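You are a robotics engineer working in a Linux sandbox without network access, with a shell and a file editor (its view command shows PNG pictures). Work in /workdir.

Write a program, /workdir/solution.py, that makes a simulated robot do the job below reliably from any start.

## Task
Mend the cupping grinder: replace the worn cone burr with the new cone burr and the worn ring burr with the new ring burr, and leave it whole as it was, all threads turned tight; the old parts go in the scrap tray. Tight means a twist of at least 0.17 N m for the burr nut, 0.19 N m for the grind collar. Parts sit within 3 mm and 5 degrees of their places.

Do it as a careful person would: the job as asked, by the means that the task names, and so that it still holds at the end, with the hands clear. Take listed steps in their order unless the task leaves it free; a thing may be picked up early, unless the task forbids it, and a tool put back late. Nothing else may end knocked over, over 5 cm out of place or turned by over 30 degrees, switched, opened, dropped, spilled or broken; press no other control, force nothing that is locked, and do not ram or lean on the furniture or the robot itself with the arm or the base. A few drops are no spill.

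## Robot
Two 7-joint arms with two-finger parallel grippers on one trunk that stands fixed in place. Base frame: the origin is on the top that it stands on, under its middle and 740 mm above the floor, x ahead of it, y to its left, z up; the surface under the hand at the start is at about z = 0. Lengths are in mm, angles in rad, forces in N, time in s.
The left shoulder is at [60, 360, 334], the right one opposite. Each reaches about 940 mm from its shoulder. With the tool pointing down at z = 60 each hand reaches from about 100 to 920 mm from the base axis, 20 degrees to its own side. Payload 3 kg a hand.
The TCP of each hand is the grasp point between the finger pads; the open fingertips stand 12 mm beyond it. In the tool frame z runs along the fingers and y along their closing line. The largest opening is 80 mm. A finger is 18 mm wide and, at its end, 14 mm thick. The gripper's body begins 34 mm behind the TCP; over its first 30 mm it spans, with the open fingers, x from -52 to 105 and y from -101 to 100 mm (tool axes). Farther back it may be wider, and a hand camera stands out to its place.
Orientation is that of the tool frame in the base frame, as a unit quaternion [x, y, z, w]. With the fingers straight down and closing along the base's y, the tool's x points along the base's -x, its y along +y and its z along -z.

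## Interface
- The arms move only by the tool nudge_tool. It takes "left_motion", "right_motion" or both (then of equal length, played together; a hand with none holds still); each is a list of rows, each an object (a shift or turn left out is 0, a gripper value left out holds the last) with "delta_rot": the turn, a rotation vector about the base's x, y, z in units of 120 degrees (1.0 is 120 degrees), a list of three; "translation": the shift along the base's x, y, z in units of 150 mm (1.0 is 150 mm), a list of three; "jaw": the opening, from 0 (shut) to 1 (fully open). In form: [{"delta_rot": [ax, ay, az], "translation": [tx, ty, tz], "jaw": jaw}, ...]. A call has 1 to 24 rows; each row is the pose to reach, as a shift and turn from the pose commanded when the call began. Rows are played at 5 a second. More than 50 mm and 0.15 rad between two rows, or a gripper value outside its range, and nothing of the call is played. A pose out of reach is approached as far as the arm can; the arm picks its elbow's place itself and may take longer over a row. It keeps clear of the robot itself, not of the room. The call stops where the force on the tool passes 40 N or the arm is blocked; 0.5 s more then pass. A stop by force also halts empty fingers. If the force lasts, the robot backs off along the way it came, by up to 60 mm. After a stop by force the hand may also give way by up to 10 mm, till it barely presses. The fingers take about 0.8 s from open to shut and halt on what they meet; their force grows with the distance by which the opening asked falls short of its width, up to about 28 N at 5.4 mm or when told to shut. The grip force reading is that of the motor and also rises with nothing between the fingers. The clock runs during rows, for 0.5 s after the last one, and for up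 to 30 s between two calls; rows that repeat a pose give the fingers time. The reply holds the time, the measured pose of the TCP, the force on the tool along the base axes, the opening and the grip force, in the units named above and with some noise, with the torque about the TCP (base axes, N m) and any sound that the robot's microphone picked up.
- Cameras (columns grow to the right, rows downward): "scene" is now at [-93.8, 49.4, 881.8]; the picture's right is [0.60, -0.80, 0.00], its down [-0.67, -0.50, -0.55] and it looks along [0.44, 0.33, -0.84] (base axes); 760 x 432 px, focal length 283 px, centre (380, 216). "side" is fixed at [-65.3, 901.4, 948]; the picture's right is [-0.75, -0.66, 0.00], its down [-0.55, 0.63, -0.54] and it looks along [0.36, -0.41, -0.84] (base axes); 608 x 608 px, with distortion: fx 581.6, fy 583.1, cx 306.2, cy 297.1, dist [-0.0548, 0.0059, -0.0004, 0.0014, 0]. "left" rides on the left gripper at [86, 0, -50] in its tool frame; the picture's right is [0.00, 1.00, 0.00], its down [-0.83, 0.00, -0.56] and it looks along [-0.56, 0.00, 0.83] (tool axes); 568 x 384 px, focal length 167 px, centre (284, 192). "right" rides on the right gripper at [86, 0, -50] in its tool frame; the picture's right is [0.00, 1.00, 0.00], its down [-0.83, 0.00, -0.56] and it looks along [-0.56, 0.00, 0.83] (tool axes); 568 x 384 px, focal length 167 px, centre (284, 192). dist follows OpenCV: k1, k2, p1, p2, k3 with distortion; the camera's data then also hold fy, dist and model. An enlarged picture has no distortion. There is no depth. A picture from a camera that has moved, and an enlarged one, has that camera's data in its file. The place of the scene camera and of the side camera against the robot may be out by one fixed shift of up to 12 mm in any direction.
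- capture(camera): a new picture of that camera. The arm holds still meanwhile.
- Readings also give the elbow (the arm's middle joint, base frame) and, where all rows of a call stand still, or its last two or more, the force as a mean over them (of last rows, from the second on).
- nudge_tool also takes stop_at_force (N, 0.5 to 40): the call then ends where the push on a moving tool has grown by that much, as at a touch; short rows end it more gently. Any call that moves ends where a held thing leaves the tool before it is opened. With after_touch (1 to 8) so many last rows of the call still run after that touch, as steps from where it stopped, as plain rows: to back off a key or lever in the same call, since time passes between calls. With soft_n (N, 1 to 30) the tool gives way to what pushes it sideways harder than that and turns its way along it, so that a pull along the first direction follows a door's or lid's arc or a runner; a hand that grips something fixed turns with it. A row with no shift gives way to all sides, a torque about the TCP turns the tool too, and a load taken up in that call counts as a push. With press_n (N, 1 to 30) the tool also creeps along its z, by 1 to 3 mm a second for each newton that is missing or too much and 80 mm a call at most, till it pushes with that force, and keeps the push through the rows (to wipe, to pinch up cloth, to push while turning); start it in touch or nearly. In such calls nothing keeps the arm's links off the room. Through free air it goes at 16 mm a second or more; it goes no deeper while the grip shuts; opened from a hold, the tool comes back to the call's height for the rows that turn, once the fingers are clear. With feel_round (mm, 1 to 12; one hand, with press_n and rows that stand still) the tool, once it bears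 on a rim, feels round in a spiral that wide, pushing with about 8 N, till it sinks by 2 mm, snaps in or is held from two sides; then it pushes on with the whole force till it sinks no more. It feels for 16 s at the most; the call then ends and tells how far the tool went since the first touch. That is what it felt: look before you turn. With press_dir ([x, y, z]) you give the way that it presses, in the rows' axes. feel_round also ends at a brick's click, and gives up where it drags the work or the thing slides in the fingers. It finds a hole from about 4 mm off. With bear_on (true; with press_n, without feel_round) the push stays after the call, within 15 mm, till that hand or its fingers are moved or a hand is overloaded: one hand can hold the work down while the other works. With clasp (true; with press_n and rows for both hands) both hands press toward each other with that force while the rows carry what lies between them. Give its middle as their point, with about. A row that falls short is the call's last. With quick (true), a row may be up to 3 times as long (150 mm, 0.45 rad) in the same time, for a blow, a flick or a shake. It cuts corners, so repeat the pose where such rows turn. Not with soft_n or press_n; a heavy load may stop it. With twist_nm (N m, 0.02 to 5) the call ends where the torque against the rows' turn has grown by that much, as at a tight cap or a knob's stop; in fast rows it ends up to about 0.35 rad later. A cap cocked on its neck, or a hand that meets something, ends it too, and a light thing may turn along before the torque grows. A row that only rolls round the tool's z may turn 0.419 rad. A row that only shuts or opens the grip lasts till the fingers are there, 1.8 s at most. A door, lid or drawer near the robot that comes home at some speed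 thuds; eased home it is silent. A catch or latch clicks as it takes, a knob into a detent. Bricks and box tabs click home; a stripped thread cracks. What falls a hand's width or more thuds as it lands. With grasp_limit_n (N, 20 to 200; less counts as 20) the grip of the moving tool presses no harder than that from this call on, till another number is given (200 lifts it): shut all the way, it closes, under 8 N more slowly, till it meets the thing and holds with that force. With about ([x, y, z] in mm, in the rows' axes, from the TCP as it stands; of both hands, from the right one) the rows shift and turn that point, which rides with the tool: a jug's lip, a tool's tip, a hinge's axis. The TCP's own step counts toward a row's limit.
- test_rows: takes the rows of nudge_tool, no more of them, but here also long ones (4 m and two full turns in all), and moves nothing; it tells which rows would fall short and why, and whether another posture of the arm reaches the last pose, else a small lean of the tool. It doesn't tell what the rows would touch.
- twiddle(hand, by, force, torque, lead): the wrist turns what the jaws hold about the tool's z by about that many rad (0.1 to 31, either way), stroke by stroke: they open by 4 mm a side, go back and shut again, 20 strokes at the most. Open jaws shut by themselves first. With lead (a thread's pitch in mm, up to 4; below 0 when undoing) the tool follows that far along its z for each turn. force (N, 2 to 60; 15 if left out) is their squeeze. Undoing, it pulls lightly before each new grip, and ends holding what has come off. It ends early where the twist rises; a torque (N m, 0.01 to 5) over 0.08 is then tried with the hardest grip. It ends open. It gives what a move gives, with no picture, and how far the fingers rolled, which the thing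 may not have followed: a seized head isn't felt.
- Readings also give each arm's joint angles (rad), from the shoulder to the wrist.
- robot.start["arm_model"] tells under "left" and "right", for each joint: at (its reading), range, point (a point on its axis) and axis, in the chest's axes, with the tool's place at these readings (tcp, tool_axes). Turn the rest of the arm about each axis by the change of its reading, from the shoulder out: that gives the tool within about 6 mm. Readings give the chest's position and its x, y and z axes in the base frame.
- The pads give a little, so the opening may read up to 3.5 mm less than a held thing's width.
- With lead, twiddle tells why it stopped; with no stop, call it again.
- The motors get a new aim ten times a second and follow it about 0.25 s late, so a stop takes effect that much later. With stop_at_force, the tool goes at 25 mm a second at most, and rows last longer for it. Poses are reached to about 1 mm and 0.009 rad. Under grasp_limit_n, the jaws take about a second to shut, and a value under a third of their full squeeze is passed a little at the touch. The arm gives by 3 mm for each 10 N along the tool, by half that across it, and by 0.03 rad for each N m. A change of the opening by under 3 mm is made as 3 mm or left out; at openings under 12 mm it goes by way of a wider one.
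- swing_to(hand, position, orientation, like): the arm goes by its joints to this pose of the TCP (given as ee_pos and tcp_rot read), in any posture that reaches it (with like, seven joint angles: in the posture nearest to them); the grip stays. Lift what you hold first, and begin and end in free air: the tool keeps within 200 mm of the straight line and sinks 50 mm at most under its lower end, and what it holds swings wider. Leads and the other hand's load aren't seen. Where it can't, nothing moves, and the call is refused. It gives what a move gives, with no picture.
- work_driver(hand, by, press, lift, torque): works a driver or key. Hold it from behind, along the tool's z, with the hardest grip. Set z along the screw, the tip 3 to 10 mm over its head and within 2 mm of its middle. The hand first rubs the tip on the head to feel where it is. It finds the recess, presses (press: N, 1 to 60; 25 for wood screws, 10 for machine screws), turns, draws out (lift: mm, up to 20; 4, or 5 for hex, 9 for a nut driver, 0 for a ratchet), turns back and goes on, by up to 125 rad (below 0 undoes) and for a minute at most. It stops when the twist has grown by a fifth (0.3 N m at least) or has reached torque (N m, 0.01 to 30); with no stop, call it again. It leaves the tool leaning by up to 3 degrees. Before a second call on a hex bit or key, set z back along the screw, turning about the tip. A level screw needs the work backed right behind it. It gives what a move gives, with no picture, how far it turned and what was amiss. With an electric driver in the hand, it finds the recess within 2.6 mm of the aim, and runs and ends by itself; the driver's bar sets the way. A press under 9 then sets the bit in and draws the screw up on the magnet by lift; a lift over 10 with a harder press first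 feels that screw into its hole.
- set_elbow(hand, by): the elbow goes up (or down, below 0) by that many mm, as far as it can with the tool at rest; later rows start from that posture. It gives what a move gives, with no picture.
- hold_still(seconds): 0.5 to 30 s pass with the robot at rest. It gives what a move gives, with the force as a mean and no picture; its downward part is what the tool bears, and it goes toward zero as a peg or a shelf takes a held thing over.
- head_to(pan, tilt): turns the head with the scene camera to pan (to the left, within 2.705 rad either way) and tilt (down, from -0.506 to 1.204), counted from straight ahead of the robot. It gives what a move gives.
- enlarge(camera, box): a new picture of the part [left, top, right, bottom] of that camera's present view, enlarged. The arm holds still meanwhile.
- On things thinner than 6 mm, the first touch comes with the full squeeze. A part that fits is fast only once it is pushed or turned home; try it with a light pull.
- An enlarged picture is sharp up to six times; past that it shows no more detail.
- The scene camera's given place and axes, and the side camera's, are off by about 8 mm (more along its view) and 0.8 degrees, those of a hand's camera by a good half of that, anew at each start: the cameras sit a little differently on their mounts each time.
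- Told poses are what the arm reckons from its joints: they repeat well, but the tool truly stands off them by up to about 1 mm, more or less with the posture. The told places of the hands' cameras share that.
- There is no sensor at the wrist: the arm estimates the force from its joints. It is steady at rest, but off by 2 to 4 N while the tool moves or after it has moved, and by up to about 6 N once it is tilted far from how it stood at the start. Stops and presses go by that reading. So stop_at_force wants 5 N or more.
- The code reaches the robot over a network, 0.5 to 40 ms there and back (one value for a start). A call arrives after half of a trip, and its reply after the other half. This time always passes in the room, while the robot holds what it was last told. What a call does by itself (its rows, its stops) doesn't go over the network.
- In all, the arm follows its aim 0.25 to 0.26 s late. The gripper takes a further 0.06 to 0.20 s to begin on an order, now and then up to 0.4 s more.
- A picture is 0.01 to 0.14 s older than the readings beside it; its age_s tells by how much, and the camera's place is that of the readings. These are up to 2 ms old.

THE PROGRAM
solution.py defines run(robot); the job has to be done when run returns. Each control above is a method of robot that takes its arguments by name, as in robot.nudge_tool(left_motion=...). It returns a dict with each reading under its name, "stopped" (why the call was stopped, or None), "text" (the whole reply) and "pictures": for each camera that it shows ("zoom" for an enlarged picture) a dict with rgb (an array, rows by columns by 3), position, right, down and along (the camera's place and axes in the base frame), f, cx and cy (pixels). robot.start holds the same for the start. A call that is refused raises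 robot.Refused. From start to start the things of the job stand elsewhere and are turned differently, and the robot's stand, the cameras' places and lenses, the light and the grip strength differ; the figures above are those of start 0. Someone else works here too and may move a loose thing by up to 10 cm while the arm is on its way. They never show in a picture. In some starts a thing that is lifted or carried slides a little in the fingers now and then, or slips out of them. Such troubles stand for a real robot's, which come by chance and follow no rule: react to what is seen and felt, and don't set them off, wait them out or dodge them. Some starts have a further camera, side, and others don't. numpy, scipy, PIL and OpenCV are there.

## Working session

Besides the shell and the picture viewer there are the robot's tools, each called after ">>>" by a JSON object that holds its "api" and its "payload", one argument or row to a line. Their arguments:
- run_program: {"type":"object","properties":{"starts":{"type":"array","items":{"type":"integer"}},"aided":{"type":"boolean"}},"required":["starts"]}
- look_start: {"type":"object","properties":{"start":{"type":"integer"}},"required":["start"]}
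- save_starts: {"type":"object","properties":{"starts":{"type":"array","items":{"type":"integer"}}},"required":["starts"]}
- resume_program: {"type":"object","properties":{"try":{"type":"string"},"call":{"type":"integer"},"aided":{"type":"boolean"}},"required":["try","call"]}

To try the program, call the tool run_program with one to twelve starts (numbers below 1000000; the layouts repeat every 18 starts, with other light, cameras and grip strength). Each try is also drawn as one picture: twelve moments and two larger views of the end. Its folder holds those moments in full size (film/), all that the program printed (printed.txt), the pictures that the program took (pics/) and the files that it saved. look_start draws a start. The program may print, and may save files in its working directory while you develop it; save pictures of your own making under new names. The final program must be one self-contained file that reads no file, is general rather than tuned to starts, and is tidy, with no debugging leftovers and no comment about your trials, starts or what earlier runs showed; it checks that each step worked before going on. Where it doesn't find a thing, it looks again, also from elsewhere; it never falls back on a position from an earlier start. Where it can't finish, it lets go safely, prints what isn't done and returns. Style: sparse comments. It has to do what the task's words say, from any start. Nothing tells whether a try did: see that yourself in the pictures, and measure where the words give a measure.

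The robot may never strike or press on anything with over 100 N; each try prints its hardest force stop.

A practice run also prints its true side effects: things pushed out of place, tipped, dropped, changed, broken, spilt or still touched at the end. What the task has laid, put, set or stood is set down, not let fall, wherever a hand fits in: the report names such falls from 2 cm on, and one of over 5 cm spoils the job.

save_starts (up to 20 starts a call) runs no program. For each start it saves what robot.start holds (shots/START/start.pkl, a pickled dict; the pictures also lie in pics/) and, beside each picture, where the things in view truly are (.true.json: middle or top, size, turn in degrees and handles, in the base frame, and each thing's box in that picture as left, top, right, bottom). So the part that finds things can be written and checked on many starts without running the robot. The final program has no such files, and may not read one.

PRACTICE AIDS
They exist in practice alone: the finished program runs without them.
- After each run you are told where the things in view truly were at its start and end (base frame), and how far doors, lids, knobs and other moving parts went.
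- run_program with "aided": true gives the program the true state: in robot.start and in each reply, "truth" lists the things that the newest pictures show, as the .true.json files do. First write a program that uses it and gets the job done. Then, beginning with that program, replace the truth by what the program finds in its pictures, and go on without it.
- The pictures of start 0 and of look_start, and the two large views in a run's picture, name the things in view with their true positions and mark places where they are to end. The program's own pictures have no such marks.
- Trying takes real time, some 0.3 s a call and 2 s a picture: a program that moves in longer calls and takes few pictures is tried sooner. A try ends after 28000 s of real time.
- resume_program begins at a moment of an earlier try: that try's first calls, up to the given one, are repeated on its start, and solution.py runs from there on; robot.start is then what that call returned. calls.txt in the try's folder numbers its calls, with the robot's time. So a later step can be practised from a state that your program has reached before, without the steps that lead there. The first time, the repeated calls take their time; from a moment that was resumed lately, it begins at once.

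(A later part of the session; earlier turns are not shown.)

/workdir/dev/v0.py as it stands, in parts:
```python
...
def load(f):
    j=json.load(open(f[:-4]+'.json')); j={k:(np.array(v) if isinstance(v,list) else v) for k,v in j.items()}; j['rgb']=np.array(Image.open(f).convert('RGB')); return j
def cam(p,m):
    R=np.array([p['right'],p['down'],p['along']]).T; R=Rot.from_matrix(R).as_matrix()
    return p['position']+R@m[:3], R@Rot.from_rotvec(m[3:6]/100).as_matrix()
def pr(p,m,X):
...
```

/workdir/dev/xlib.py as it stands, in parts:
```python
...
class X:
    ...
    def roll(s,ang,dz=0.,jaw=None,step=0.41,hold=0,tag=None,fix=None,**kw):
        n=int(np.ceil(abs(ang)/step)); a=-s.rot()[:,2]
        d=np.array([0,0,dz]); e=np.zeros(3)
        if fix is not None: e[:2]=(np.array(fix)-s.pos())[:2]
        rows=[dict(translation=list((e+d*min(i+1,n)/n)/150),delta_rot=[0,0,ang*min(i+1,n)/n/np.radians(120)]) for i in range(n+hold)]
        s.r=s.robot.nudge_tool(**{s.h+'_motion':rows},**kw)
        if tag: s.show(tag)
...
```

View /workdir/pics/m.png

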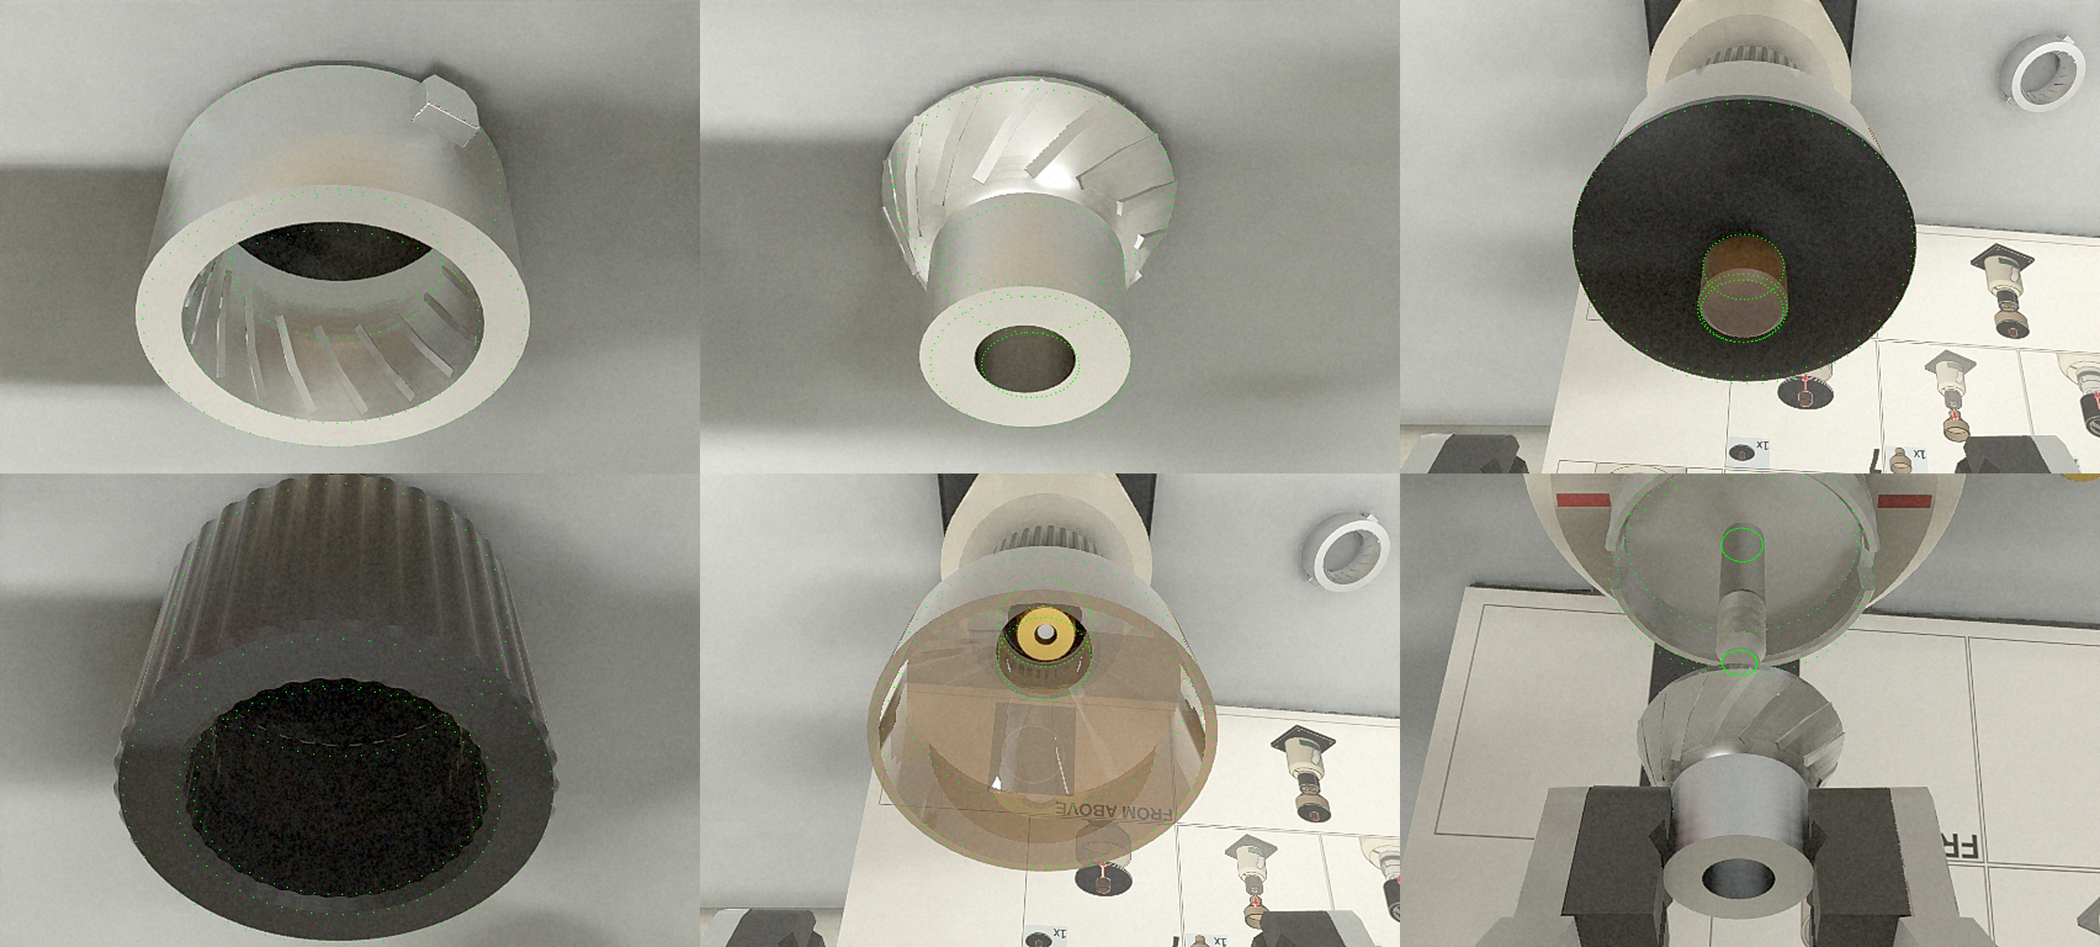

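```bash
mkdir -p /workdir/src; cd /workdir/src; cat > a_head.py <<'EOF'
"""Replace both burrs of the cupping grinder.

The grinder is taken apart from the top, the worn burrs go to the scrap tray and the
parts are fitted in the order of the leaflet. All parts are round, so each is found
by matching its outline in the pictures. Lengths are in mm, angles in rad.
"""
from dataclasses import dataclass, field

import cv2
import numpy as np
from scipy.optimize import least_squares
from scipy.sparse.csgraph import dijkstra
from scipy.spatial.transform import Rotation

TURN = 2 * np.pi
UP = np.array([0.0, 0.0, 1.0])


class Trouble(Exception):
    """A step did not work."""


class Dropped(Trouble):
    """The part is no longer between the fingers."""


# ---------------------------------------------------------------- geometry

def norm(v):
    return np.linalg.norm(v, axis=-1)


def unit(v):
    return v / np.maximum(norm(v), 1e-12)[..., None]


def dot(a, b):
    return (a * b).sum(-1)


def wrap(angle, period=TURN):
    return (angle + period / 2) % period - period / 2


def spin(axis, angle):
    return Rotation.from_rotvec(np.asarray(angle, float)[..., None] * axis).as_matrix()


def turn_of(rot):
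    return Rotation.from_matrix(rot).as_rotvec()


def swivel(u, v):
    """The smallest rotation that takes direction u to v."""
    return Rotation.align_vectors(v, u)[0].as_matrix()


def angle_between(u, v):
    return np.arccos(np.clip(dot(u, v), -1, 1))


def angle_about(w, u, v):
    return np.arctan2(dot(np.cross(u, v), w), dot(u, v) - dot(u, w) * dot(v, w))


def heading(angle):
    angle = np.asarray(angle, float)
    return np.stack([np.cos(angle), np.sin(angle), 0 * angle], -1)


def at_height(point, z):
    return np.array([point[0], point[1], z], float)


def tool_down(yaw, lean=0.0):
    """Tool frame with the fingers down, leaning about their closing line."""
    return spin(UP, yaw) @ np.diag([-1.0, 1.0, -1.0]) @ spin(np.array([0.0, 1.0, 0.0]), lean)


EOF
cat > b_parts.py <<'EOF'
# ---------------------------------------------------------------- parts

@dataclass(eq=False)
class Part:
    name: str
    colour: str
    profile: list       # section through the part as (radius, height), anticlockwise
    rims: list          # circles that show as edges; those at the first one's height form its face
    seat: float         # height of its foot on the finished grinder
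    entry: float        # height of its foot where it meets what it fits onto
    grip: float         # height of the TCP over its foot
    width: float        # between the fingers
    wall: float = 0.0   # radius of the wall to pinch, if too wide for the jaws
    pitch: float = 0.0
    lugs: bool = False
    body: np.ndarray = field(init=False, repr=False)

    def __post_init__(self):
        section = np.array(self.profile, float)
        self.radius, self.height = section.max(0)
        self.face = self.rims[0][1]
        self.body = np.zeros((int(self.height * 10) + 12, int(self.radius * 10) + 12), np.uint8)
        cv2.fillPoly(self.body, [np.round(section * 10 + [0, 5]).astype(np.int32)], 1)
        self.body = cv2.erode(self.body, np.ones((5, 5), np.uint8))

    def contains(self, points):
        row = np.clip(points[..., 2] * 10 + 5.5, 0, self.body.shape[0] - 1).astype(int)
        col = np.clip(norm(points[..., :2]) * 10 + 0.5, 0, self.body.shape[1] - 1).astype(int)
        return self.body[row, col] > 0


def cone_burr(name, colour):
    return Part(name, colour, [(4.3, 0), (14, 0), (14, 1.5), (9, 10), (9, 22), (4.3, 22)],
                [(9, 22), (4.3, 22), (14, 1.5), (9, 10)], seat=129, entry=162, grip=24.5, width=18)


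def ring_burr(name, colour):
    return Part(name, colour, [(15, 0), (21.5, 0), (21.5, 22), (16.6, 22), (13, 12)],
                [(21.5, 22), (16.6, 22), (21.5, 0.5)], seat=129, entry=165, grip=24.5, width=43, lugs=True)


NEW_CONE, WORN_CONE = cone_burr("new cone burr", "steel"), cone_burr("worn cone burr", "rust")
NEW_RING, WORN_RING = ring_burr("new ring burr", "steel"), ring_burr("worn ring burr", "rust")
NUT = Part("burr nut", "brass", [(4.3, 0), (10.8, 0), (10.8, 14), (4.3, 14)],
           [(10.5, 14), (4.3, 14), (10.8, 0)], seat=151, entry=162, grip=13.5, width=22, pitch=1.25)
COLLAR = Part("grind collar", "black", [(25, 0), (28.7, 0), (28.7, 41), (21.8, 41), (20, 39.4), (20, 28), (25, 28)],
              [(28.4, 41), (21.8, 41), (20, 39.4), (28.7, 0)], seat=123, entry=165, grip=33, width=58, pitch=2.0)
HOPPER = Part("bean hopper", "amber", [(16, 0), (18.5, 0), (18.5, 30), (44, 56), (44, 84), (41.5, 84), (41.5, 57), (16, 31)],
              [(44, 84), (41.5, 84), (44, 56), (16, 31), (18.5, 0)], seat=154, entry=165, grip=77, width=2.5, wall=42.7)
LID = Part("hopper lid", "black", [(0, 0), (40.5, 0), (40.5, 7), (46, 7), (46, 10), (11, 10), (11, 27), (10, 28), (0, 28)],
           [(46, 10), (11, 10), (10, 28)], seat=231, entry=238, grip=25.5, width=22)

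TAKE_OFF = (LID, HOPPER, COLLAR, WORN_RING, NUT, WORN_CONE)
PUT_ON = (NEW_CONE, NUT, NEW_RING, COLLAR, HOPPER, LID)
TRAY_SIZE, TRAY_FLOOR, TRAY_RIM = np.array([124.0, 94.0]), 4.0, 22.0
LEAFLET_WIDTH, LEAFLET_HEIGHT, LEAFLET_LEAN = 420.0, 297.0, 0.47


@dataclass
class Pose:
    """Where a part is: the middle of its foot, its axis and, for a ring burr, its lugs' line."""
    foot: np.ndarray
    axis: np.ndarray = field(default_factory=UP.copy)
    lug: np.ndarray = field(default_factory=lambda: heading(0.0))

    def moved(self, rot, shift):
        return Pose(rot @ self.foot + shift, rot @ self.axis, rot @ self.lug)

    @property
    def frame(self):
        side = np.cross(self.axis, self.lug)
        side = unit(side if norm(side) > 0.1 else np.cross(self.axis, UP))
        return np.column_stack([np.cross(side, self.axis), side, self.axis])

    @property
    def tilt(self):
        return angle_between(self.axis, UP)


EOF
cat > c_vision.py <<'EOF'
# ---------------------------------------------------------------- vision

class View:
    """A picture with its camera; hand is (position, frame, opening) if fingers show in it."""

    def __init__(self, picture, mount=np.zeros(6), hand=None):
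        self.image = cv2.GaussianBlur(picture["rgb"].astype(np.float32), (0, 0), 1.0)
        self.f, self.centre = picture["f"], np.array([picture["cx"], picture["cy"]]) - 0.5
        self.size = np.array(self.image.shape[1::-1])
        axes = np.column_stack([picture[key] for key in ("right", "down", "along")])
        self.told = np.array(picture["position"], float), Rotation.from_matrix(axes).as_matrix()
        self.hand = hand
        self.remount(mount)

    def remount(self, mount):
        position, axes = self.told
        self.eye = position + axes @ mount[:3]
        self.axes = axes @ Rotation.from_rotvec(mount[3:]).as_matrix()

    def project(self, points):
        local = (points - self.eye) @ self.axes
        return local[..., :2] / np.maximum(local[..., 2:], 1.0) * self.f + self.centre

    def scale(self, point):
        return self.f / max((point - self.eye) @ self.axes[:, 2], 1.0)

    def shows(self, points, border=2):
        pixel = self.project(points)
        return ((pixel > border) & (pixel < self.size - 1 - border)).all(-1)

    def colours(self, pixel):
        grid = np.clip(pixel, -9, 9999).astype(np.float32).reshape(len(pixel), -1, 2)
        found = cv2.remap(self.image, grid, None, cv2.INTER_LINEAR, borderValue=(np.nan,) * 3)
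        return found.reshape(pixel.shape[:-1] + (3,))

    def from_above(self, middle, half, step):
        """The picture laid onto the level plane through middle, and the point of each pixel."""
        x, y = (np.arange(-h, h + step, step) for h in np.broadcast_to(half, 2))
        points = middle + np.stack(np.meshgrid(x, y, [0.0], indexing="ij"), -1)[:, :, 0]
        return self.colours(self.project(points)), points

    def behind_fingers(self, points):
        if self.hand is None:
            return np.zeros(len(points), bool)
        position, rot, opening = self.hand
        start, eye = (points - position) @ rot, (self.eye - position) @ rot
        ray = start[:, None] + np.linspace(0, 0.6, 40)[:, None] * (eye - start)[:, None]
        x, y, z = abs(ray[..., 0]), abs(ray[..., 1]) - opening / 2, ray[..., 2]
        pad = (x < 10) & (z < 13) & (z > -7) & (y > -0.6) & (y < 16)
        stem = (x < 12) & (z <= -7) & (y > 4) & (y < 27)
        return (pad | stem | ((x < 22) & (z < -33))).any(1)

    def edges(self, points, tangents, reach):
        """The edge next to each point, within reach pixels: its pixel, normal and whether it is clear."""
        pixel = self.project(points)
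        along = unit(self.project(points + 0.05 * tangents) - pixel)
        normal = along[:, ::-1] * [1, -1]
        steps = np.arange(-np.ceil(reach) - 2, np.ceil(reach) + 2.1, 0.5)
        line = pixel[:, None] + steps[:, None] * normal[:, None]
        strip = sum(self.colours(line + k * along[:, None]) for k in (-2, 0, 2)) / 3
        slope = np.nan_to_num(norm(strip[:, 2:] - strip[:, :-2]))
        left, mid, right = slope[:, :-2], slope[:, 1:-1], slope[:, 2:]
        offset = steps[2:-2] + 0.25 * (right - left) / np.maximum(2 * mid - left - right, 1e-6)
        floor = np.clip(2.5 * np.percentile(slope, 25), 1.2, 3.0)
        merit = ((mid >= left) & (mid > right) & (mid > floor)) * np.sqrt(mid) * np.exp(-(steps[2:-2] / reach) ** 2)
        best = np.arange(len(points)), merit.argmax(1)
        clear = merit[best] > 0
        return pixel + (offset[best] * clear)[:, None] * normal, normal, clear


def visible(view, part, pose, points, tangents):
    """Those of the part's own points that the camera sees, in the base frame."""
    frame = pose.frame
    eye = (view.eye - pose.foot) @ frame
    steps = np.geomspace(0.8, 2 * part.radius + part.height, 70)
    free = ~part.contains(points[:, None] + steps[:, None] * unit(eye - points)[:, None]).any(1)
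    points, tangents = points[free] @ frame.T + pose.foot, tangents[free] @ frame.T
    keep = view.shows(points, 4) & ~view.behind_fingers(points)
    return points[keep], tangents[keep]


def outline(view, part, pose):
    """Points and tangents along the part's rims and flanks."""
    points, tangents = [], []
    for radius, height in part.rims:
        round_ = np.linspace(0, TURN, int(28 + 2 * radius), endpoint=False)
        points.append(radius * heading(round_) + height * UP)
        tangents.append(heading(round_ + np.pi / 2))
    eye = (view.eye - pose.foot) @ pose.frame
    for (r0, z0), (r1, z1) in zip(part.profile, part.profile[1:]):
        cosine = (r0 + (r1 - r0) * (eye[2] - z0) / max(z1 - z0, 1e-6)) / max(norm(eye[:2]), 1e-6)
        if z1 - z0 > 5 and abs(cosine) < 0.95:
            share = np.linspace(0.1, 0.9, int(4 + (z1 - z0) / 2))[:, None]
            for out in heading(np.arctan2(eye[1], eye[0]) + np.array([1, -1]) * np.arccos(cosine)):
                low, high = r0 * out + z0 * UP, r1 * out + z1 * UP
                points.append(low + share * (high - low))
                tangents.append(np.tile(unit(high - low), (len(share), 1)))
    return visible(view, part, pose, np.concatenate(points), np.concatenate(tangents))


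def support(view, points, tangents):
    """The share of the points that lie on an edge."""
    if len(points) < 8:
        return 0.0
    slack = max(1.0, 0.3 * view.scale(points[0]))
    pixel, _, clear = view.edges(points, tangents, slack)
    return float(np.mean(clear * np.exp(-(norm(pixel - view.project(points)) / slack) ** 2)))


def fit(view, part, pose, play):
    """Draw the outline onto the edges; play is the doubt in x, y, z and tilt. Gives pose and support."""
    doubt = np.maximum(np.array([*play, play[3], 0.0]), 1e-4)
    gone = np.zeros(6)
    for reach in (1.6, 1.0, 0.6, 0.4):
        points, tangents = outline(view, part, pose)
        if len(points) < 20:
            return pose, 0.0
        middle = pose.foot + part.face * pose.axis
        reach = max(reach * view.scale(middle), 1.5)
        target, normal, clear = view.edges(points, tangents, reach)
        pixel = view.project(points)
        miss = dot(target - pixel, normal)
        moves = [*np.eye(3), *(np.cross(axis, points - middle) for axis in np.eye(3))]
        slope = np.column_stack([dot(view.project(points + 1e-3 * move) - pixel, normal) * 1e3 for move in moves])
        step = np.zeros(6)
        for spread in (1.0, 0.5, 0.25):
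            weight = clear / (1 + ((miss - slope @ step) / (spread * reach)) ** 2) / 10
            step = np.linalg.solve(slope.T * weight @ slope + np.diag(doubt ** -2), slope.T * weight @ miss - gone / doubt ** 2)
        gone += step
        rot = Rotation.from_rotvec(step[3:]).as_matrix()
        pose = pose.moved(rot, middle + step[:3] - rot @ middle)
    return pose, support(view, *outline(view, part, pose))


def faces(view, part, foot, half, count):
    """Places round foot where the circles of the upright part's face show best."""
    middle = foot + part.face * UP
    step = float(np.clip(1.2 / view.scale(middle), 0.4, 1.5))
    picture, points = view.from_above(middle, np.add(half, part.radius + 2), step)
    picture = np.sqrt(picture + 8)
    slope = cv2.Sobel(picture, cv2.CV_32F, 0, 1) + 1j * cv2.Sobel(picture, cv2.CV_32F, 1, 0)
    edge = np.nan_to_num((slope ** 2).sum(-1))
    edge /= abs(edge) + 2.0
    ticks = np.arange(-int(part.radius / step) - 2, int(part.radius / step) + 3) * step
    round_ = ticks[:, None] + 1j * ticks
    rings = sum(np.exp(-((abs(round_) - r) / step) ** 2) / r ** 0.5 for r, z in part.rims if z == part.face)
    kernel = rings * np.exp(2j * np.angle(round_)) / rings.sum()
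    merit = sum(cv2.filter2D(np.float32(side(edge)), -1, np.float32(side(kernel)), borderType=cv2.BORDER_CONSTANT)
                for side in (np.real, np.imag))
    peaks = (merit >= cv2.dilate(merit, np.ones((7, 7)))) & (merit > 0.12) & (abs(points - middle)[..., :2] <= half).all(-1)
    order = np.argsort(-merit[peaks])[:count]
    return points[peaks][order] - part.face * UP


def colour_of(view, part, pose):
    """The kind of colour of the part's face, judged against what lies round the part."""
    round_ = heading(np.linspace(0, TURN, 48)) @ pose.frame.T
    face = pose.foot + part.face * pose.axis + (part.rims[0][0] + part.rims[1][0]) / 2 * round_
    ground = np.concatenate([pose.foot + (part.radius + gap) * round_ for gap in (15, 30)])
    face, ground = (view.colours(view.project(points)) for points in (face, ground))
    if np.isnan(face).all() or np.isnan(ground).all():
        return None
    red, green, blue = (np.nanmedian(face, 0) + 4) / (np.nanmedian(ground, 0) + 4)
    if red > 2.0 * blue and green > 1.5 * blue:
        return "brass"
    if red > 1.25 * blue:
        return "amber" if part is HOPPER else "rust"
    return "black" if green < 0.62 else "steel"


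def find_upright(view, part, foot, half, check_colour=True, least=0.42):
    """The best match of the upright part within half of foot, or None."""
    found = [fit(view, part, Pose(place), (2, 2, 0, 0)) for place in faces(view, part, foot, half, 6)]
    for pose, merit in sorted(found, key=lambda match: -match[1]):
        if merit > least and (not check_colour or colour_of(view, part, pose) == part.colour):
            return pose
    return None


def find_lugs(view, part, pose):
    """The pose with the ring's lugs turned to where they show, and how clearly they do."""
    corners = np.array([(21.5, -3.5, 11), (25, -3.5, 11), (25, 3.5, 11), (21.5, 3.5, 11),
                        (25, -3.5, 5), (25, 3.5, 5), (25, 0, 2)], float)
    start, end = corners[[0, 1, 2, 1, 2, 4, 5]], corners[[1, 2, 3, 4, 5, 6, 6]]
    points = np.concatenate([start + share * (end - start) for share in (0.25, 0.5, 0.75)])
    tangents = np.tile(unit(end - start), (3, 1))
    points, tangents = (np.concatenate([v, v * [-1, -1, 1]]) for v in (points, tangents))
    turned = [Pose(pose.foot, pose.axis, pose.frame @ heading(a)) for a in np.radians(np.arange(180))]
    seen = [visible(view, part, each, points, tangents) for each in turned]
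    merit = np.array([support(view, *each) * len(each[0]) for each in seen])
    merit = (merit + (np.roll(merit, 1) + np.roll(merit, -1)) / 2) / 2
    best = int(merit.argmax())
    return turned[best], merit[best] / (np.roll(merit, -best)[8:-7].max() + 1)


def redness(picture):
    red, green, blue = np.moveaxis(np.nan_to_num(picture) + 10, -1, 0)
    return red ** 2 / (green * blue) * np.minimum(blue / green, 1) ** 2


def find_slots(view, axis):
    """The line of the red marks on the grinder's shoulder, which point at the slots."""
    picture, points = view.from_above(at_height(axis, 117), 42, 0.4)
    offset = (points - axis)[..., :2] @ [1, 1j]
    red = redness(picture)
    ring = (abs(offset) > 25) & (abs(offset) < 40) & ~np.isnan(picture[..., 0])
    marks = offset[ring & (red > 2.5 * np.median(red[ring]))]
    line = (marks ** 2).sum()
    if len(marks) < 60 or abs(line) < 0.9 * (abs(marks) ** 2).sum():
        return None
    return heading(np.angle(line) / 2)


def find_tray(view, near, half):
    """The middle of the red tray and the direction of its long side, or None."""
    step = 1.5
    picture, points = view.from_above(at_height(near, 0.7 * TRAY_RIM), half, step)
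    red = redness(picture)
    mask = cv2.morphologyEx(np.uint8(red > 2.2 * np.percentile(red, 25)), cv2.MORPH_CLOSE, np.ones((5, 5)))
    for contour in cv2.findContours(mask, cv2.RETR_EXTERNAL, cv2.CHAIN_APPROX_NONE)[0]:
        middle, sides, angle = cv2.minAreaRect(np.float32(points[contour[:, 0, 1], contour[:, 0, 0], :2]))
        filled = cv2.contourArea(contour) * step ** 2 / TRAY_SIZE.prod()
        if abs(np.sort(sides)[::-1] - TRAY_SIZE - 5).max() < 14 and filled > 0.7:
            return at_height(middle, 0), heading(np.radians(angle + 90 * (sides[1] > sides[0])))
    return None


def solve_mount(views, part, pose):
    """How the hand camera truly sits, from several views of one part; also the part's pose."""
    seen = [fit(view, part, first, (3, 3, 4, 0))[0] for view, first in views]
    state, doubt = np.zeros(8), np.array([3, 3, 3, 0.007, 0.007, 0.007, 30, 30])
    for _ in range(2):
        pairs = []
        for (view, _), each in zip(views, seen):
            points, tangents = outline(view, part, each)
            pixel, normal, clear = view.edges(points, tangents, 2.5)
            pairs.append((view, points[clear] - each.foot, pixel[clear], normal[clear]))

        def misses(x):
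            out = [x / doubt]
            for view, points, pixel, normal in pairs:
                view.remount(x[:6])
                out.append(dot(view.project(points + pose.foot + at_height(x[6:], 0)) - pixel, normal))
            return np.concatenate(out)

        state = least_squares(misses, state, x_scale=doubt, loss="soft_l1").x
        error = np.median(abs(misses(state)))
        found = Pose(pose.foot + at_height(state[6:], 0))
        seen = [fit(view, part, found, (1, 1, 1, 0))[0] for view, _ in views]
    return state[:6], found, error


EOF
python3 - <<'EOF'
k=open('/workdir/dev/kin.py').read()
EOF
cat > d_kin.py <<'EOF'
# ---------------------------------------------------------------- arm model

def two_turns(w1, w2, u, v, sign):
    """Angles a, b with spin(w1, a) spin(w2, b) u = v for square axes; NaN where there are none."""
    a, b = dot(v, w1), dot(u, w2)
    rest = dot(u, u) - a * a - b * b
    mid = np.outer(a, w1) + np.outer(b, w2) + np.outer(sign * np.sqrt(np.where(rest < 0, np.nan, rest)), np.cross(w1, w2))
    return angle_about(w1, mid, v), angle_about(w2, u, mid)


# Balls (x, y, z, radius) that cover the hand and its drive, in the tool frame.
HAND = np.array([(0, y, z, 24) for y in (-80, -48, -16, 16, 48, 80) for z in (-55, -90)]
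                + [(-36, 0, -63, 22), (93, 0, -66, 23), (55, 0, -90, 15), (0, 68, -130, 25), (0, -68, -130, 25),
                   (0, 0, -135, 45), (0, 0, -190, 45), (0, 0, -245, 46)], float)
NEAR, LINKS = 7, 15     # counts of balls up to the elbow and up to the wrist


class Chain:
    def __init__(self, model, chest):
        self.rest = np.array(model["at"], float)
        self.low, self.high = np.array(model["range"], float).T
        self.points = np.array(model["point"], float) + chest
        self.axes = unit(np.array(model["axis"], float))
        self.tcp = np.array(model["tcp"], float) + chest
        self.tool = Rotation.from_matrix(np.transpose(model["tool_axes"])).as_matrix()
        self.shoulder = self.points[0]

    def forward(self, q):
        """Joint points, joint axes, TCP and tool frame for an array of postures."""
        q = np.atleast_2d(q)
        rot, shift = np.tile(np.eye(3), (len(q), 1, 1)), np.zeros((len(q), 3))
        points, axes = [], []
        for point, axis, angle in zip(self.points, self.axes, (q - self.rest).T):
            points.append(rot @ point + shift)
            axes.append(rot @ axis)
            rot = rot @ spin(axis, angle)
            shift = points[-1] - rot @ point
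        return np.array(points), np.array(axes), rot @ self.tcp + shift, rot @ self.tool

    def inverse(self, position, rot, samples=120):
        """Postures that reach the pose, sampled along the last joint."""
        axes, points = self.axes, self.points
        whole = rot @ self.tool.T
        d7 = np.linspace(self.low[6], self.high[6], samples) - self.rest[6]
        upto6 = whole @ spin(axes[6], -d7)
        reach = position + whole @ (points[6] - self.tcp) + upto6 @ (points[5] - points[6]) - points[0]
        lower, upper = points[5] - points[3], points[0] - points[3]
        cosine = (lower @ lower + upper @ upper - dot(reach, reach)) / (2 * norm(lower) * norm(upper))
        bend = angle_about(axes[3], lower, upper)
        d4 = bend - np.sign(bend) * np.arccos(np.clip(cosine, -1, 1))
        elbow = spin(axes[3], d4)
        found = []
        for wrist_side in (1, -1):
            d5, d6 = two_turns(axes[4], axes[5], -np.einsum("ni,nij->nj", reach, upto6), upper @ elbow - lower, wrist_side)
            good = np.isfinite(d5) & (abs(cosine) < 1)
            d5, d6 = np.nan_to_num([d5, d6])
            upto3 = upto6 @ (elbow @ spin(axes[4], d5) @ spin(axes[5], d6)).transpose(0, 2, 1)
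            for shoulder_side in (1, -1):
                d1, d2 = np.nan_to_num(two_turns(axes[0], axes[1], axes[2], upto3 @ axes[2], shoulder_side))
                third = (spin(axes[0], d1) @ spin(axes[1], d2)).transpose(0, 2, 1) @ upto3
                d3 = angle_about(axes[2], axes[3], third @ axes[3])
                found.append(np.column_stack([d1, d2, d3, d4, d5, d6, d7])[good] + self.rest)
        middle = (self.low + self.high) / 2
        q = wrap(np.concatenate(found) - middle) + middle
        return q[self.margin(q) > 0.025]

    def margin(self, q):
        return np.minimum(q - self.low, self.high - q).min(-1)

    def nearest(self, position, rot, like):
        q = self.inverse(position, rot, 240)
        return q[(norm(q - like) + 4 * np.maximum(0.15 - self.margin(q), 0)).argmin()] if len(q) else None

    def strain(self, q):
        """How awkward postures are: joints near their ends, the elbow out to the side."""
        points = self.forward(q)[0] - self.shoulder
        aside = abs(dot(points[3], unit(np.cross(points[4], UP))))
        return 6 * np.maximum(0.4 - self.margin(q), 0) + (aside / 250) ** 2 + np.maximum(150 - points[3][:, 2], 0) / 100

    def balls(self, q, extra=np.zeros((0, 4))):
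        """Centres (postures x balls x 3) and radii of balls that cover the arm."""
        points, axes, tcp, rot = self.forward(q)
        shoulder, elbow, wrist = points[0], points[3], points[4]
        fore = axes[4] * dot(elbow - wrist, axes[4])[:, None]
        links = ([(shoulder + side * 72 * axes[1], 58) for side in (1, -1)]
                 + [(shoulder + share * (points[2] - shoulder), 60) for share in (0.3, 0.55, 0.8)]
                 + [(elbow + side * 55 * axes[3], 60) for side in (1, -1)]
                 + [(wrist + share * fore, 58) for share in (0.85, 0.65, 0.5)]
                 + [(wrist + share * fore + 78 * axes[5], 50) for share in (0.4, 0.2, 0.0)]
                 + [(wrist, 52), ((wrist + points[6]) / 2 - 45 * rot[..., 2], 48)])
        tool = np.concatenate([HAND, extra])
        centres = np.concatenate([np.stack([c for c, _ in links], 1), tcp[:, None] + tool[:, :3] @ rot.transpose(0, 2, 1)], 1)
        return centres, np.concatenate([[r for _, r in links], tool[:, 3]])


def solid(middle, half=(0, 0, 0), rot=np.eye(3), disc=0.0, ball=0.0):
    """An obstacle: a box, widened by a disc in its own plane and then by a ball."""
    return np.concatenate([middle, half, np.ravel(rot), [disc, ball]])


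def column(place, radius, top, bottom=0.0):
    return solid(at_height(place, (top + bottom) / 2), (0, 0, (top - bottom) / 2), disc=radius)


def distances(points, solids):
    """From each point to the nearest solid."""
    least = np.full(points.shape[:-1], np.inf)
    for each in solids:
        out = np.maximum(abs((points - each[:3]) @ each[6:15].reshape(3, 3)) - each[3:6], 0)
        flat = np.maximum(np.hypot(out[..., 0], out[..., 1]) - each[15], 0)
        least = np.minimum(least, np.hypot(flat, out[..., 2]) - each[16])
    return least


EOF
cat a_head.py b_parts.py c_vision.py d_kin.py > /workdir/dev/core.py; cd /workdir/dev; cat > t_v1.py <<'EOF'
from core import *
from v0 import load
import time
R='/workdir/runs/'; m=np.load('m7.npy')*[1,1,1,.01,.01,.01]
def V(f): return View(load(R+f),m)
for f,part,foot in [('003_start7/pics/005_zoom.png',NEW_RING,(371,287,0)),('003_start7/pics/010_zoom.png',NEW_RING,(371,287,0)),('003_start7/pics/014_zoom.png',NEW_CONE,(353,357,0)),('003_start7/pics/021_zoom.png',LID,(356,100,231)),('003_start7/pics/039_zoom.png',LID,(199,0,0)),('003_start7/pics/044_zoom.png',HOPPER,(356,100,154)),('004_start7/pics/080_zoom.png',COLLAR,(356,100,123)),('004_start7/pics/080_zoom.png',NUT,(356,100,151)),('007_start7/pics/138_zoom.png',COLLAR,(313,-120,0)),('007_start7/pics/144_zoom.png',WORN_RING,(356,100,129)),('008_start7/pics/262_zoom.png',NUT,(401,221,0)),('008_start7/pics/267_zoom.png',WORN_CONE,(356,100,129)),('008_start7/pics/281_zoom.png',WORN_CONE,(219,-180,4))]:
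    v=V(f); t=time.time(); foot=np.array(foot,float)
    c=[fit(v,part,Pose(p),(2,2,0,0)) for p in faces(v,part,foot,15,6)]
    p,s=max(c,key=lambda x:x[1]); p2,s2=fit(v,part,p,(2,2,2,.05))
    print(part.name,p.foot-foot,np.round([x[1] for x in c],2),colour_of(v,part,p),p2.foot-foot,round(np.degrees(p2.tilt),1),round(s2,2),'%.2fs'%(time.time()-t),end=' ')
    if part.lugs: q,k=find_lugs(v,part,p); print(np.degrees(np.arctan2(q.lug[1],q.lug[0])),k,end=' ')
    if foot[2]>100: print(find_slots(v,foot*[1,1,0]),end='')
    print()
EOF
python3 t_v1.py
```

```text
new ring burr [-1.37  0.42  0.  ] [0.47 0.38 0.38 0.41 0.4  0.44] steel [-2.44  0.26  2.81] 0.6 0.85 0.08s 76.99999999997632 1.169551281416224 
new ring burr [3.48 3.35 0.  ] [0.33 0.44 0.43 0.4  0.42 0.4 ] steel [3.51 3.32 0.16] 1.0 0.45 0.07s 96.00000000001361 0.9948857032261328 
new cone burr [-0.81 -0.45  0.  ] [0.82 0.57 0.49 0.5  0.47 0.52] steel [-1.61 -0.59  0.49] 0.8 0.82 0.08s 
hopper lid [-0.97  0.32 -0.  ] [0.68 0.27 0.2  0.26] black [-0.86  0.32 -0.22] 0.1 0.72 0.08s None
hopper lid [-0.08  1.63 -0.  ] [0.58 0.28 0.26 0.28] black [ 0.12  1.68 -0.55] 0.2 0.71 0.07s 
bean hopper [-2.9  -0.11  0.  ] [0.31 0.39 0.27 0.27 0.29 0.26] steel [-5.18 -0.    1.94] 1.9 0.48 0.13s None
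grind collar [-0.63  0.12  0.  ] [0.47 0.37 0.34 0.32 0.32 0.33] black [-1.36  0.45  1.16] 0.4 0.66 0.10s [0.03 1.   0.  ]
burr nut [-0.69  0.12  0.  ] [0.7  0.37 0.29 0.33 0.39 0.3 ] brass [-1.21  0.11  0.83] 0.5 0.78 0.05s [0.03 1.   0.  ]
grind collar [-4.07  0.   -0.  ] [0.42 0.44 0.36 0.37 0.36 0.4 ] black [-2.38 -0.11  1.49] 2.3 0.48 0.10s 
worn ring burr [-1.89  0.21  0.  ] [0.43 0.37 0.36 0.39 0.43 0.38] rust [-3.35  0.41  1.57] 0.5 0.66 0.07s 96.00000000002588 0.9667102958593753 [0.03 1.   0.  ]
burr nut [-0.91 -0.17  0.  ] [0.86 0.47 0.45 0.47 0.44 0.47] brass [-1.2  -0.36  0.4 ] 0.7 0.88 0.06s 
worn cone burr [-1.07  0.25  0.  ] [0.57 0.46 0.45 0.46 0.49 0.49] rust [-1.71  0.45  1.52] 1.6 0.53 0.07s [0.02 1.   0.  ]
worn cone burr [-1.23  0.76  0.  ] [0.72 0.4  0.45 0.45 0.48 0.51] steel [-1.85  0.44  0.47] 1.0 0.75 0.07s 
```

```bash
cd /workdir; ls; ls src dev runs; cat src/a_head.py src/b_parts.py
```

```text
__pycache__
dev
pics
runs
shots
solution.py
src
start0
dev:
core.py
e1.py
e2.py
e3.py
e4.py
e5.py
e6.py
e7.py
kin.py
m7.npy
mk.sh
mont.py
pp.sh
t_dim.py
t_kin.py
t_v1.py
v0.py
xlib.py

runs:
002_start7
003_start7
004_start7
006_start7
007_start7
008_start7
009_start7
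010_start7
011_start11
011_start13
011_start16
011_start4
012_start10
012_start6
012_start9

src:
a_head.py
b_parts.py
c_vision.py
d_kin.py
"""Replace both burrs of the cupping grinder.

The grinder is taken apart from the top, the worn burrs go to the scrap tray and the
parts are fitted in the order of the leaflet. All parts are round, so each is found
by matching its outline in the pictures. Lengths are in mm, angles in rad.
"""
from dataclasses import dataclass, field

import cv2
import numpy as np
from scipy.optimize import least_squares
from scipy.sparse.csgraph import dijkstra
from scipy.spatial.transform import Rotation

TURN = 2 * np.pi
UP = np.array([0.0, 0.0, 1.0])


class Trouble(Exception):
    """A step did not work."""


class Dropped(Trouble):
    """The part is no longer between the fingers."""


# ---------------------------------------------------------------- geometry

def norm(v):
    return np.linalg.norm(v, axis=-1)


def unit(v):
    return v / np.maximum(norm(v), 1e-12)[..., None]


def dot(a, b):
    return (a * b).sum(-1)


def wrap(angle, period=TURN):
    return (angle + period / 2) % period - period / 2


def spin(axis, angle):
    return Rotation.from_rotvec(np.asarray(angle, float)[..., None] * axis).as_matrix()


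def turn_of(rot):
    return Rotation.from_matrix(rot).as_rotvec()


def swivel(u, v):
    """The smallest rotation that takes direction u to v."""
    return Rotation.align_vectors(v, u)[0].as_matrix()


def angle_between(u, v):
    return np.arccos(np.clip(dot(u, v), -1, 1))


def angle_about(w, u, v):
    return np.arctan2(dot(np.cross(u, v), w), dot(u, v) - dot(u, w) * dot(v, w))


def heading(angle):
    angle = np.asarray(angle, float)
    return np.stack([np.cos(angle), np.sin(angle), 0 * angle], -1)


def at_height(point, z):
    return np.array([point[0], point[1], z], float)


def tool_down(yaw, lean=0.0):
    """Tool frame with the fingers down, leaning about their closing line."""
    return spin(UP, yaw) @ np.diag([-1.0, 1.0, -1.0]) @ spin(np.array([0.0, 1.0, 0.0]), lean)


# ---------------------------------------------------------------- parts

@dataclass(eq=False)
class Part:
    name: str
    colour: str
    profile: list       # section through the part as (radius, height), anticlockwise
    rims: list          # circles that show as edges; those at the first one's height form its face
    seat: float         # height of its foot on the finished grinder
    entry: float        # height of its foot where it meets what it fits onto
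    grip: float         # height of the TCP over its foot
    width: float        # between the fingers
    wall: float = 0.0   # radius of the wall to pinch, if too wide for the jaws
    pitch: float = 0.0
    lugs: bool = False
    body: np.ndarray = field(init=False, repr=False)

    def __post_init__(self):
        section = np.array(self.profile, float)
        self.radius, self.height = section.max(0)
        self.face = self.rims[0][1]
        self.body = np.zeros((int(self.height * 10) + 12, int(self.radius * 10) + 12), np.uint8)
        cv2.fillPoly(self.body, [np.round(section * 10 + [0, 5]).astype(np.int32)], 1)
        self.body = cv2.erode(self.body, np.ones((5, 5), np.uint8))

    def contains(self, points):
        row = np.clip(points[..., 2] * 10 + 5.5, 0, self.body.shape[0] - 1).astype(int)
        col = np.clip(norm(points[..., :2]) * 10 + 0.5, 0, self.body.shape[1] - 1).astype(int)
        return self.body[row, col] > 0


def cone_burr(name, colour):
    return Part(name, colour, [(4.3, 0), (14, 0), (14, 1.5), (9, 10), (9, 22), (4.3, 22)],
                [(9, 22), (4.3, 22), (14, 1.5), (9, 10)], seat=129, entry=162, grip=24.5, width=18)


def ring_burr(name, colour):
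    return Part(name, colour, [(15, 0), (21.5, 0), (21.5, 22), (16.6, 22), (13, 12)],
                [(21.5, 22), (16.6, 22), (21.5, 0.5)], seat=129, entry=165, grip=24.5, width=43, lugs=True)


NEW_CONE, WORN_CONE = cone_burr("new cone burr", "steel"), cone_burr("worn cone burr", "rust")
NEW_RING, WORN_RING = ring_burr("new ring burr", "steel"), ring_burr("worn ring burr", "rust")
NUT = Part("burr nut", "brass", [(4.3, 0), (10.8, 0), (10.8, 14), (4.3, 14)],
           [(10.5, 14), (4.3, 14), (10.8, 0)], seat=151, entry=162, grip=13.5, width=22, pitch=1.25)
COLLAR = Part("grind collar", "black", [(25, 0), (28.7, 0), (28.7, 41), (21.8, 41), (20, 39.4), (20, 28), (25, 28)],
              [(28.4, 41), (21.8, 41), (20, 39.4), (28.7, 0)], seat=123, entry=165, grip=33, width=58, pitch=2.0)
HOPPER = Part("bean hopper", "amber", [(16, 0), (18.5, 0), (18.5, 30), (44, 56), (44, 84), (41.5, 84), (41.5, 57), (16, 31)],
              [(44, 84), (41.5, 84), (44, 56), (16, 31), (18.5, 0)], seat=154, entry=165, grip=77, width=2.5, wall=42.7)
LID = Part("hopper lid", "black", [(0, 0), (40.5, 0), (40.5, 7), (46, 7), (46, 10), (11, 10), (11, 27), (10, 28), (0, 28)],
           [(46, 10), (11, 10), (10, 28)], seat=231, entry=238, grip=25.5, width=22)

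TAKE_OFF = (LID, HOPPER, COLLAR, WORN_RING, NUT, WORN_CONE)
PUT_ON = (NEW_CONE, NUT, NEW_RING, COLLAR, HOPPER, LID)
TRAY_SIZE, TRAY_FLOOR, TRAY_RIM = np.array([124.0, 94.0]), 4.0, 22.0
LEAFLET_WIDTH, LEAFLET_HEIGHT, LEAFLET_LEAN = 420.0, 297.0, 0.47


@dataclass
class Pose:
    """Where a part is: the middle of its foot, its axis and, for a ring burr, its lugs' line."""
    foot: np.ndarray
    axis: np.ndarray = field(default_factory=UP.copy)
    lug: np.ndarray = field(default_factory=lambda: heading(0.0))

    def moved(self, rot, shift):
        return Pose(rot @ self.foot + shift, rot @ self.axis, rot @ self.lug)

    @property
    def frame(self):
        side = np.cross(self.axis, self.lug)
        side = unit(side if norm(side) > 0.1 else np.cross(self.axis, UP))
        return np.column_stack([np.cross(side, self.axis), side, self.axis])

    @property
    def tilt(self):
        return angle_between(self.axis, UP)
```

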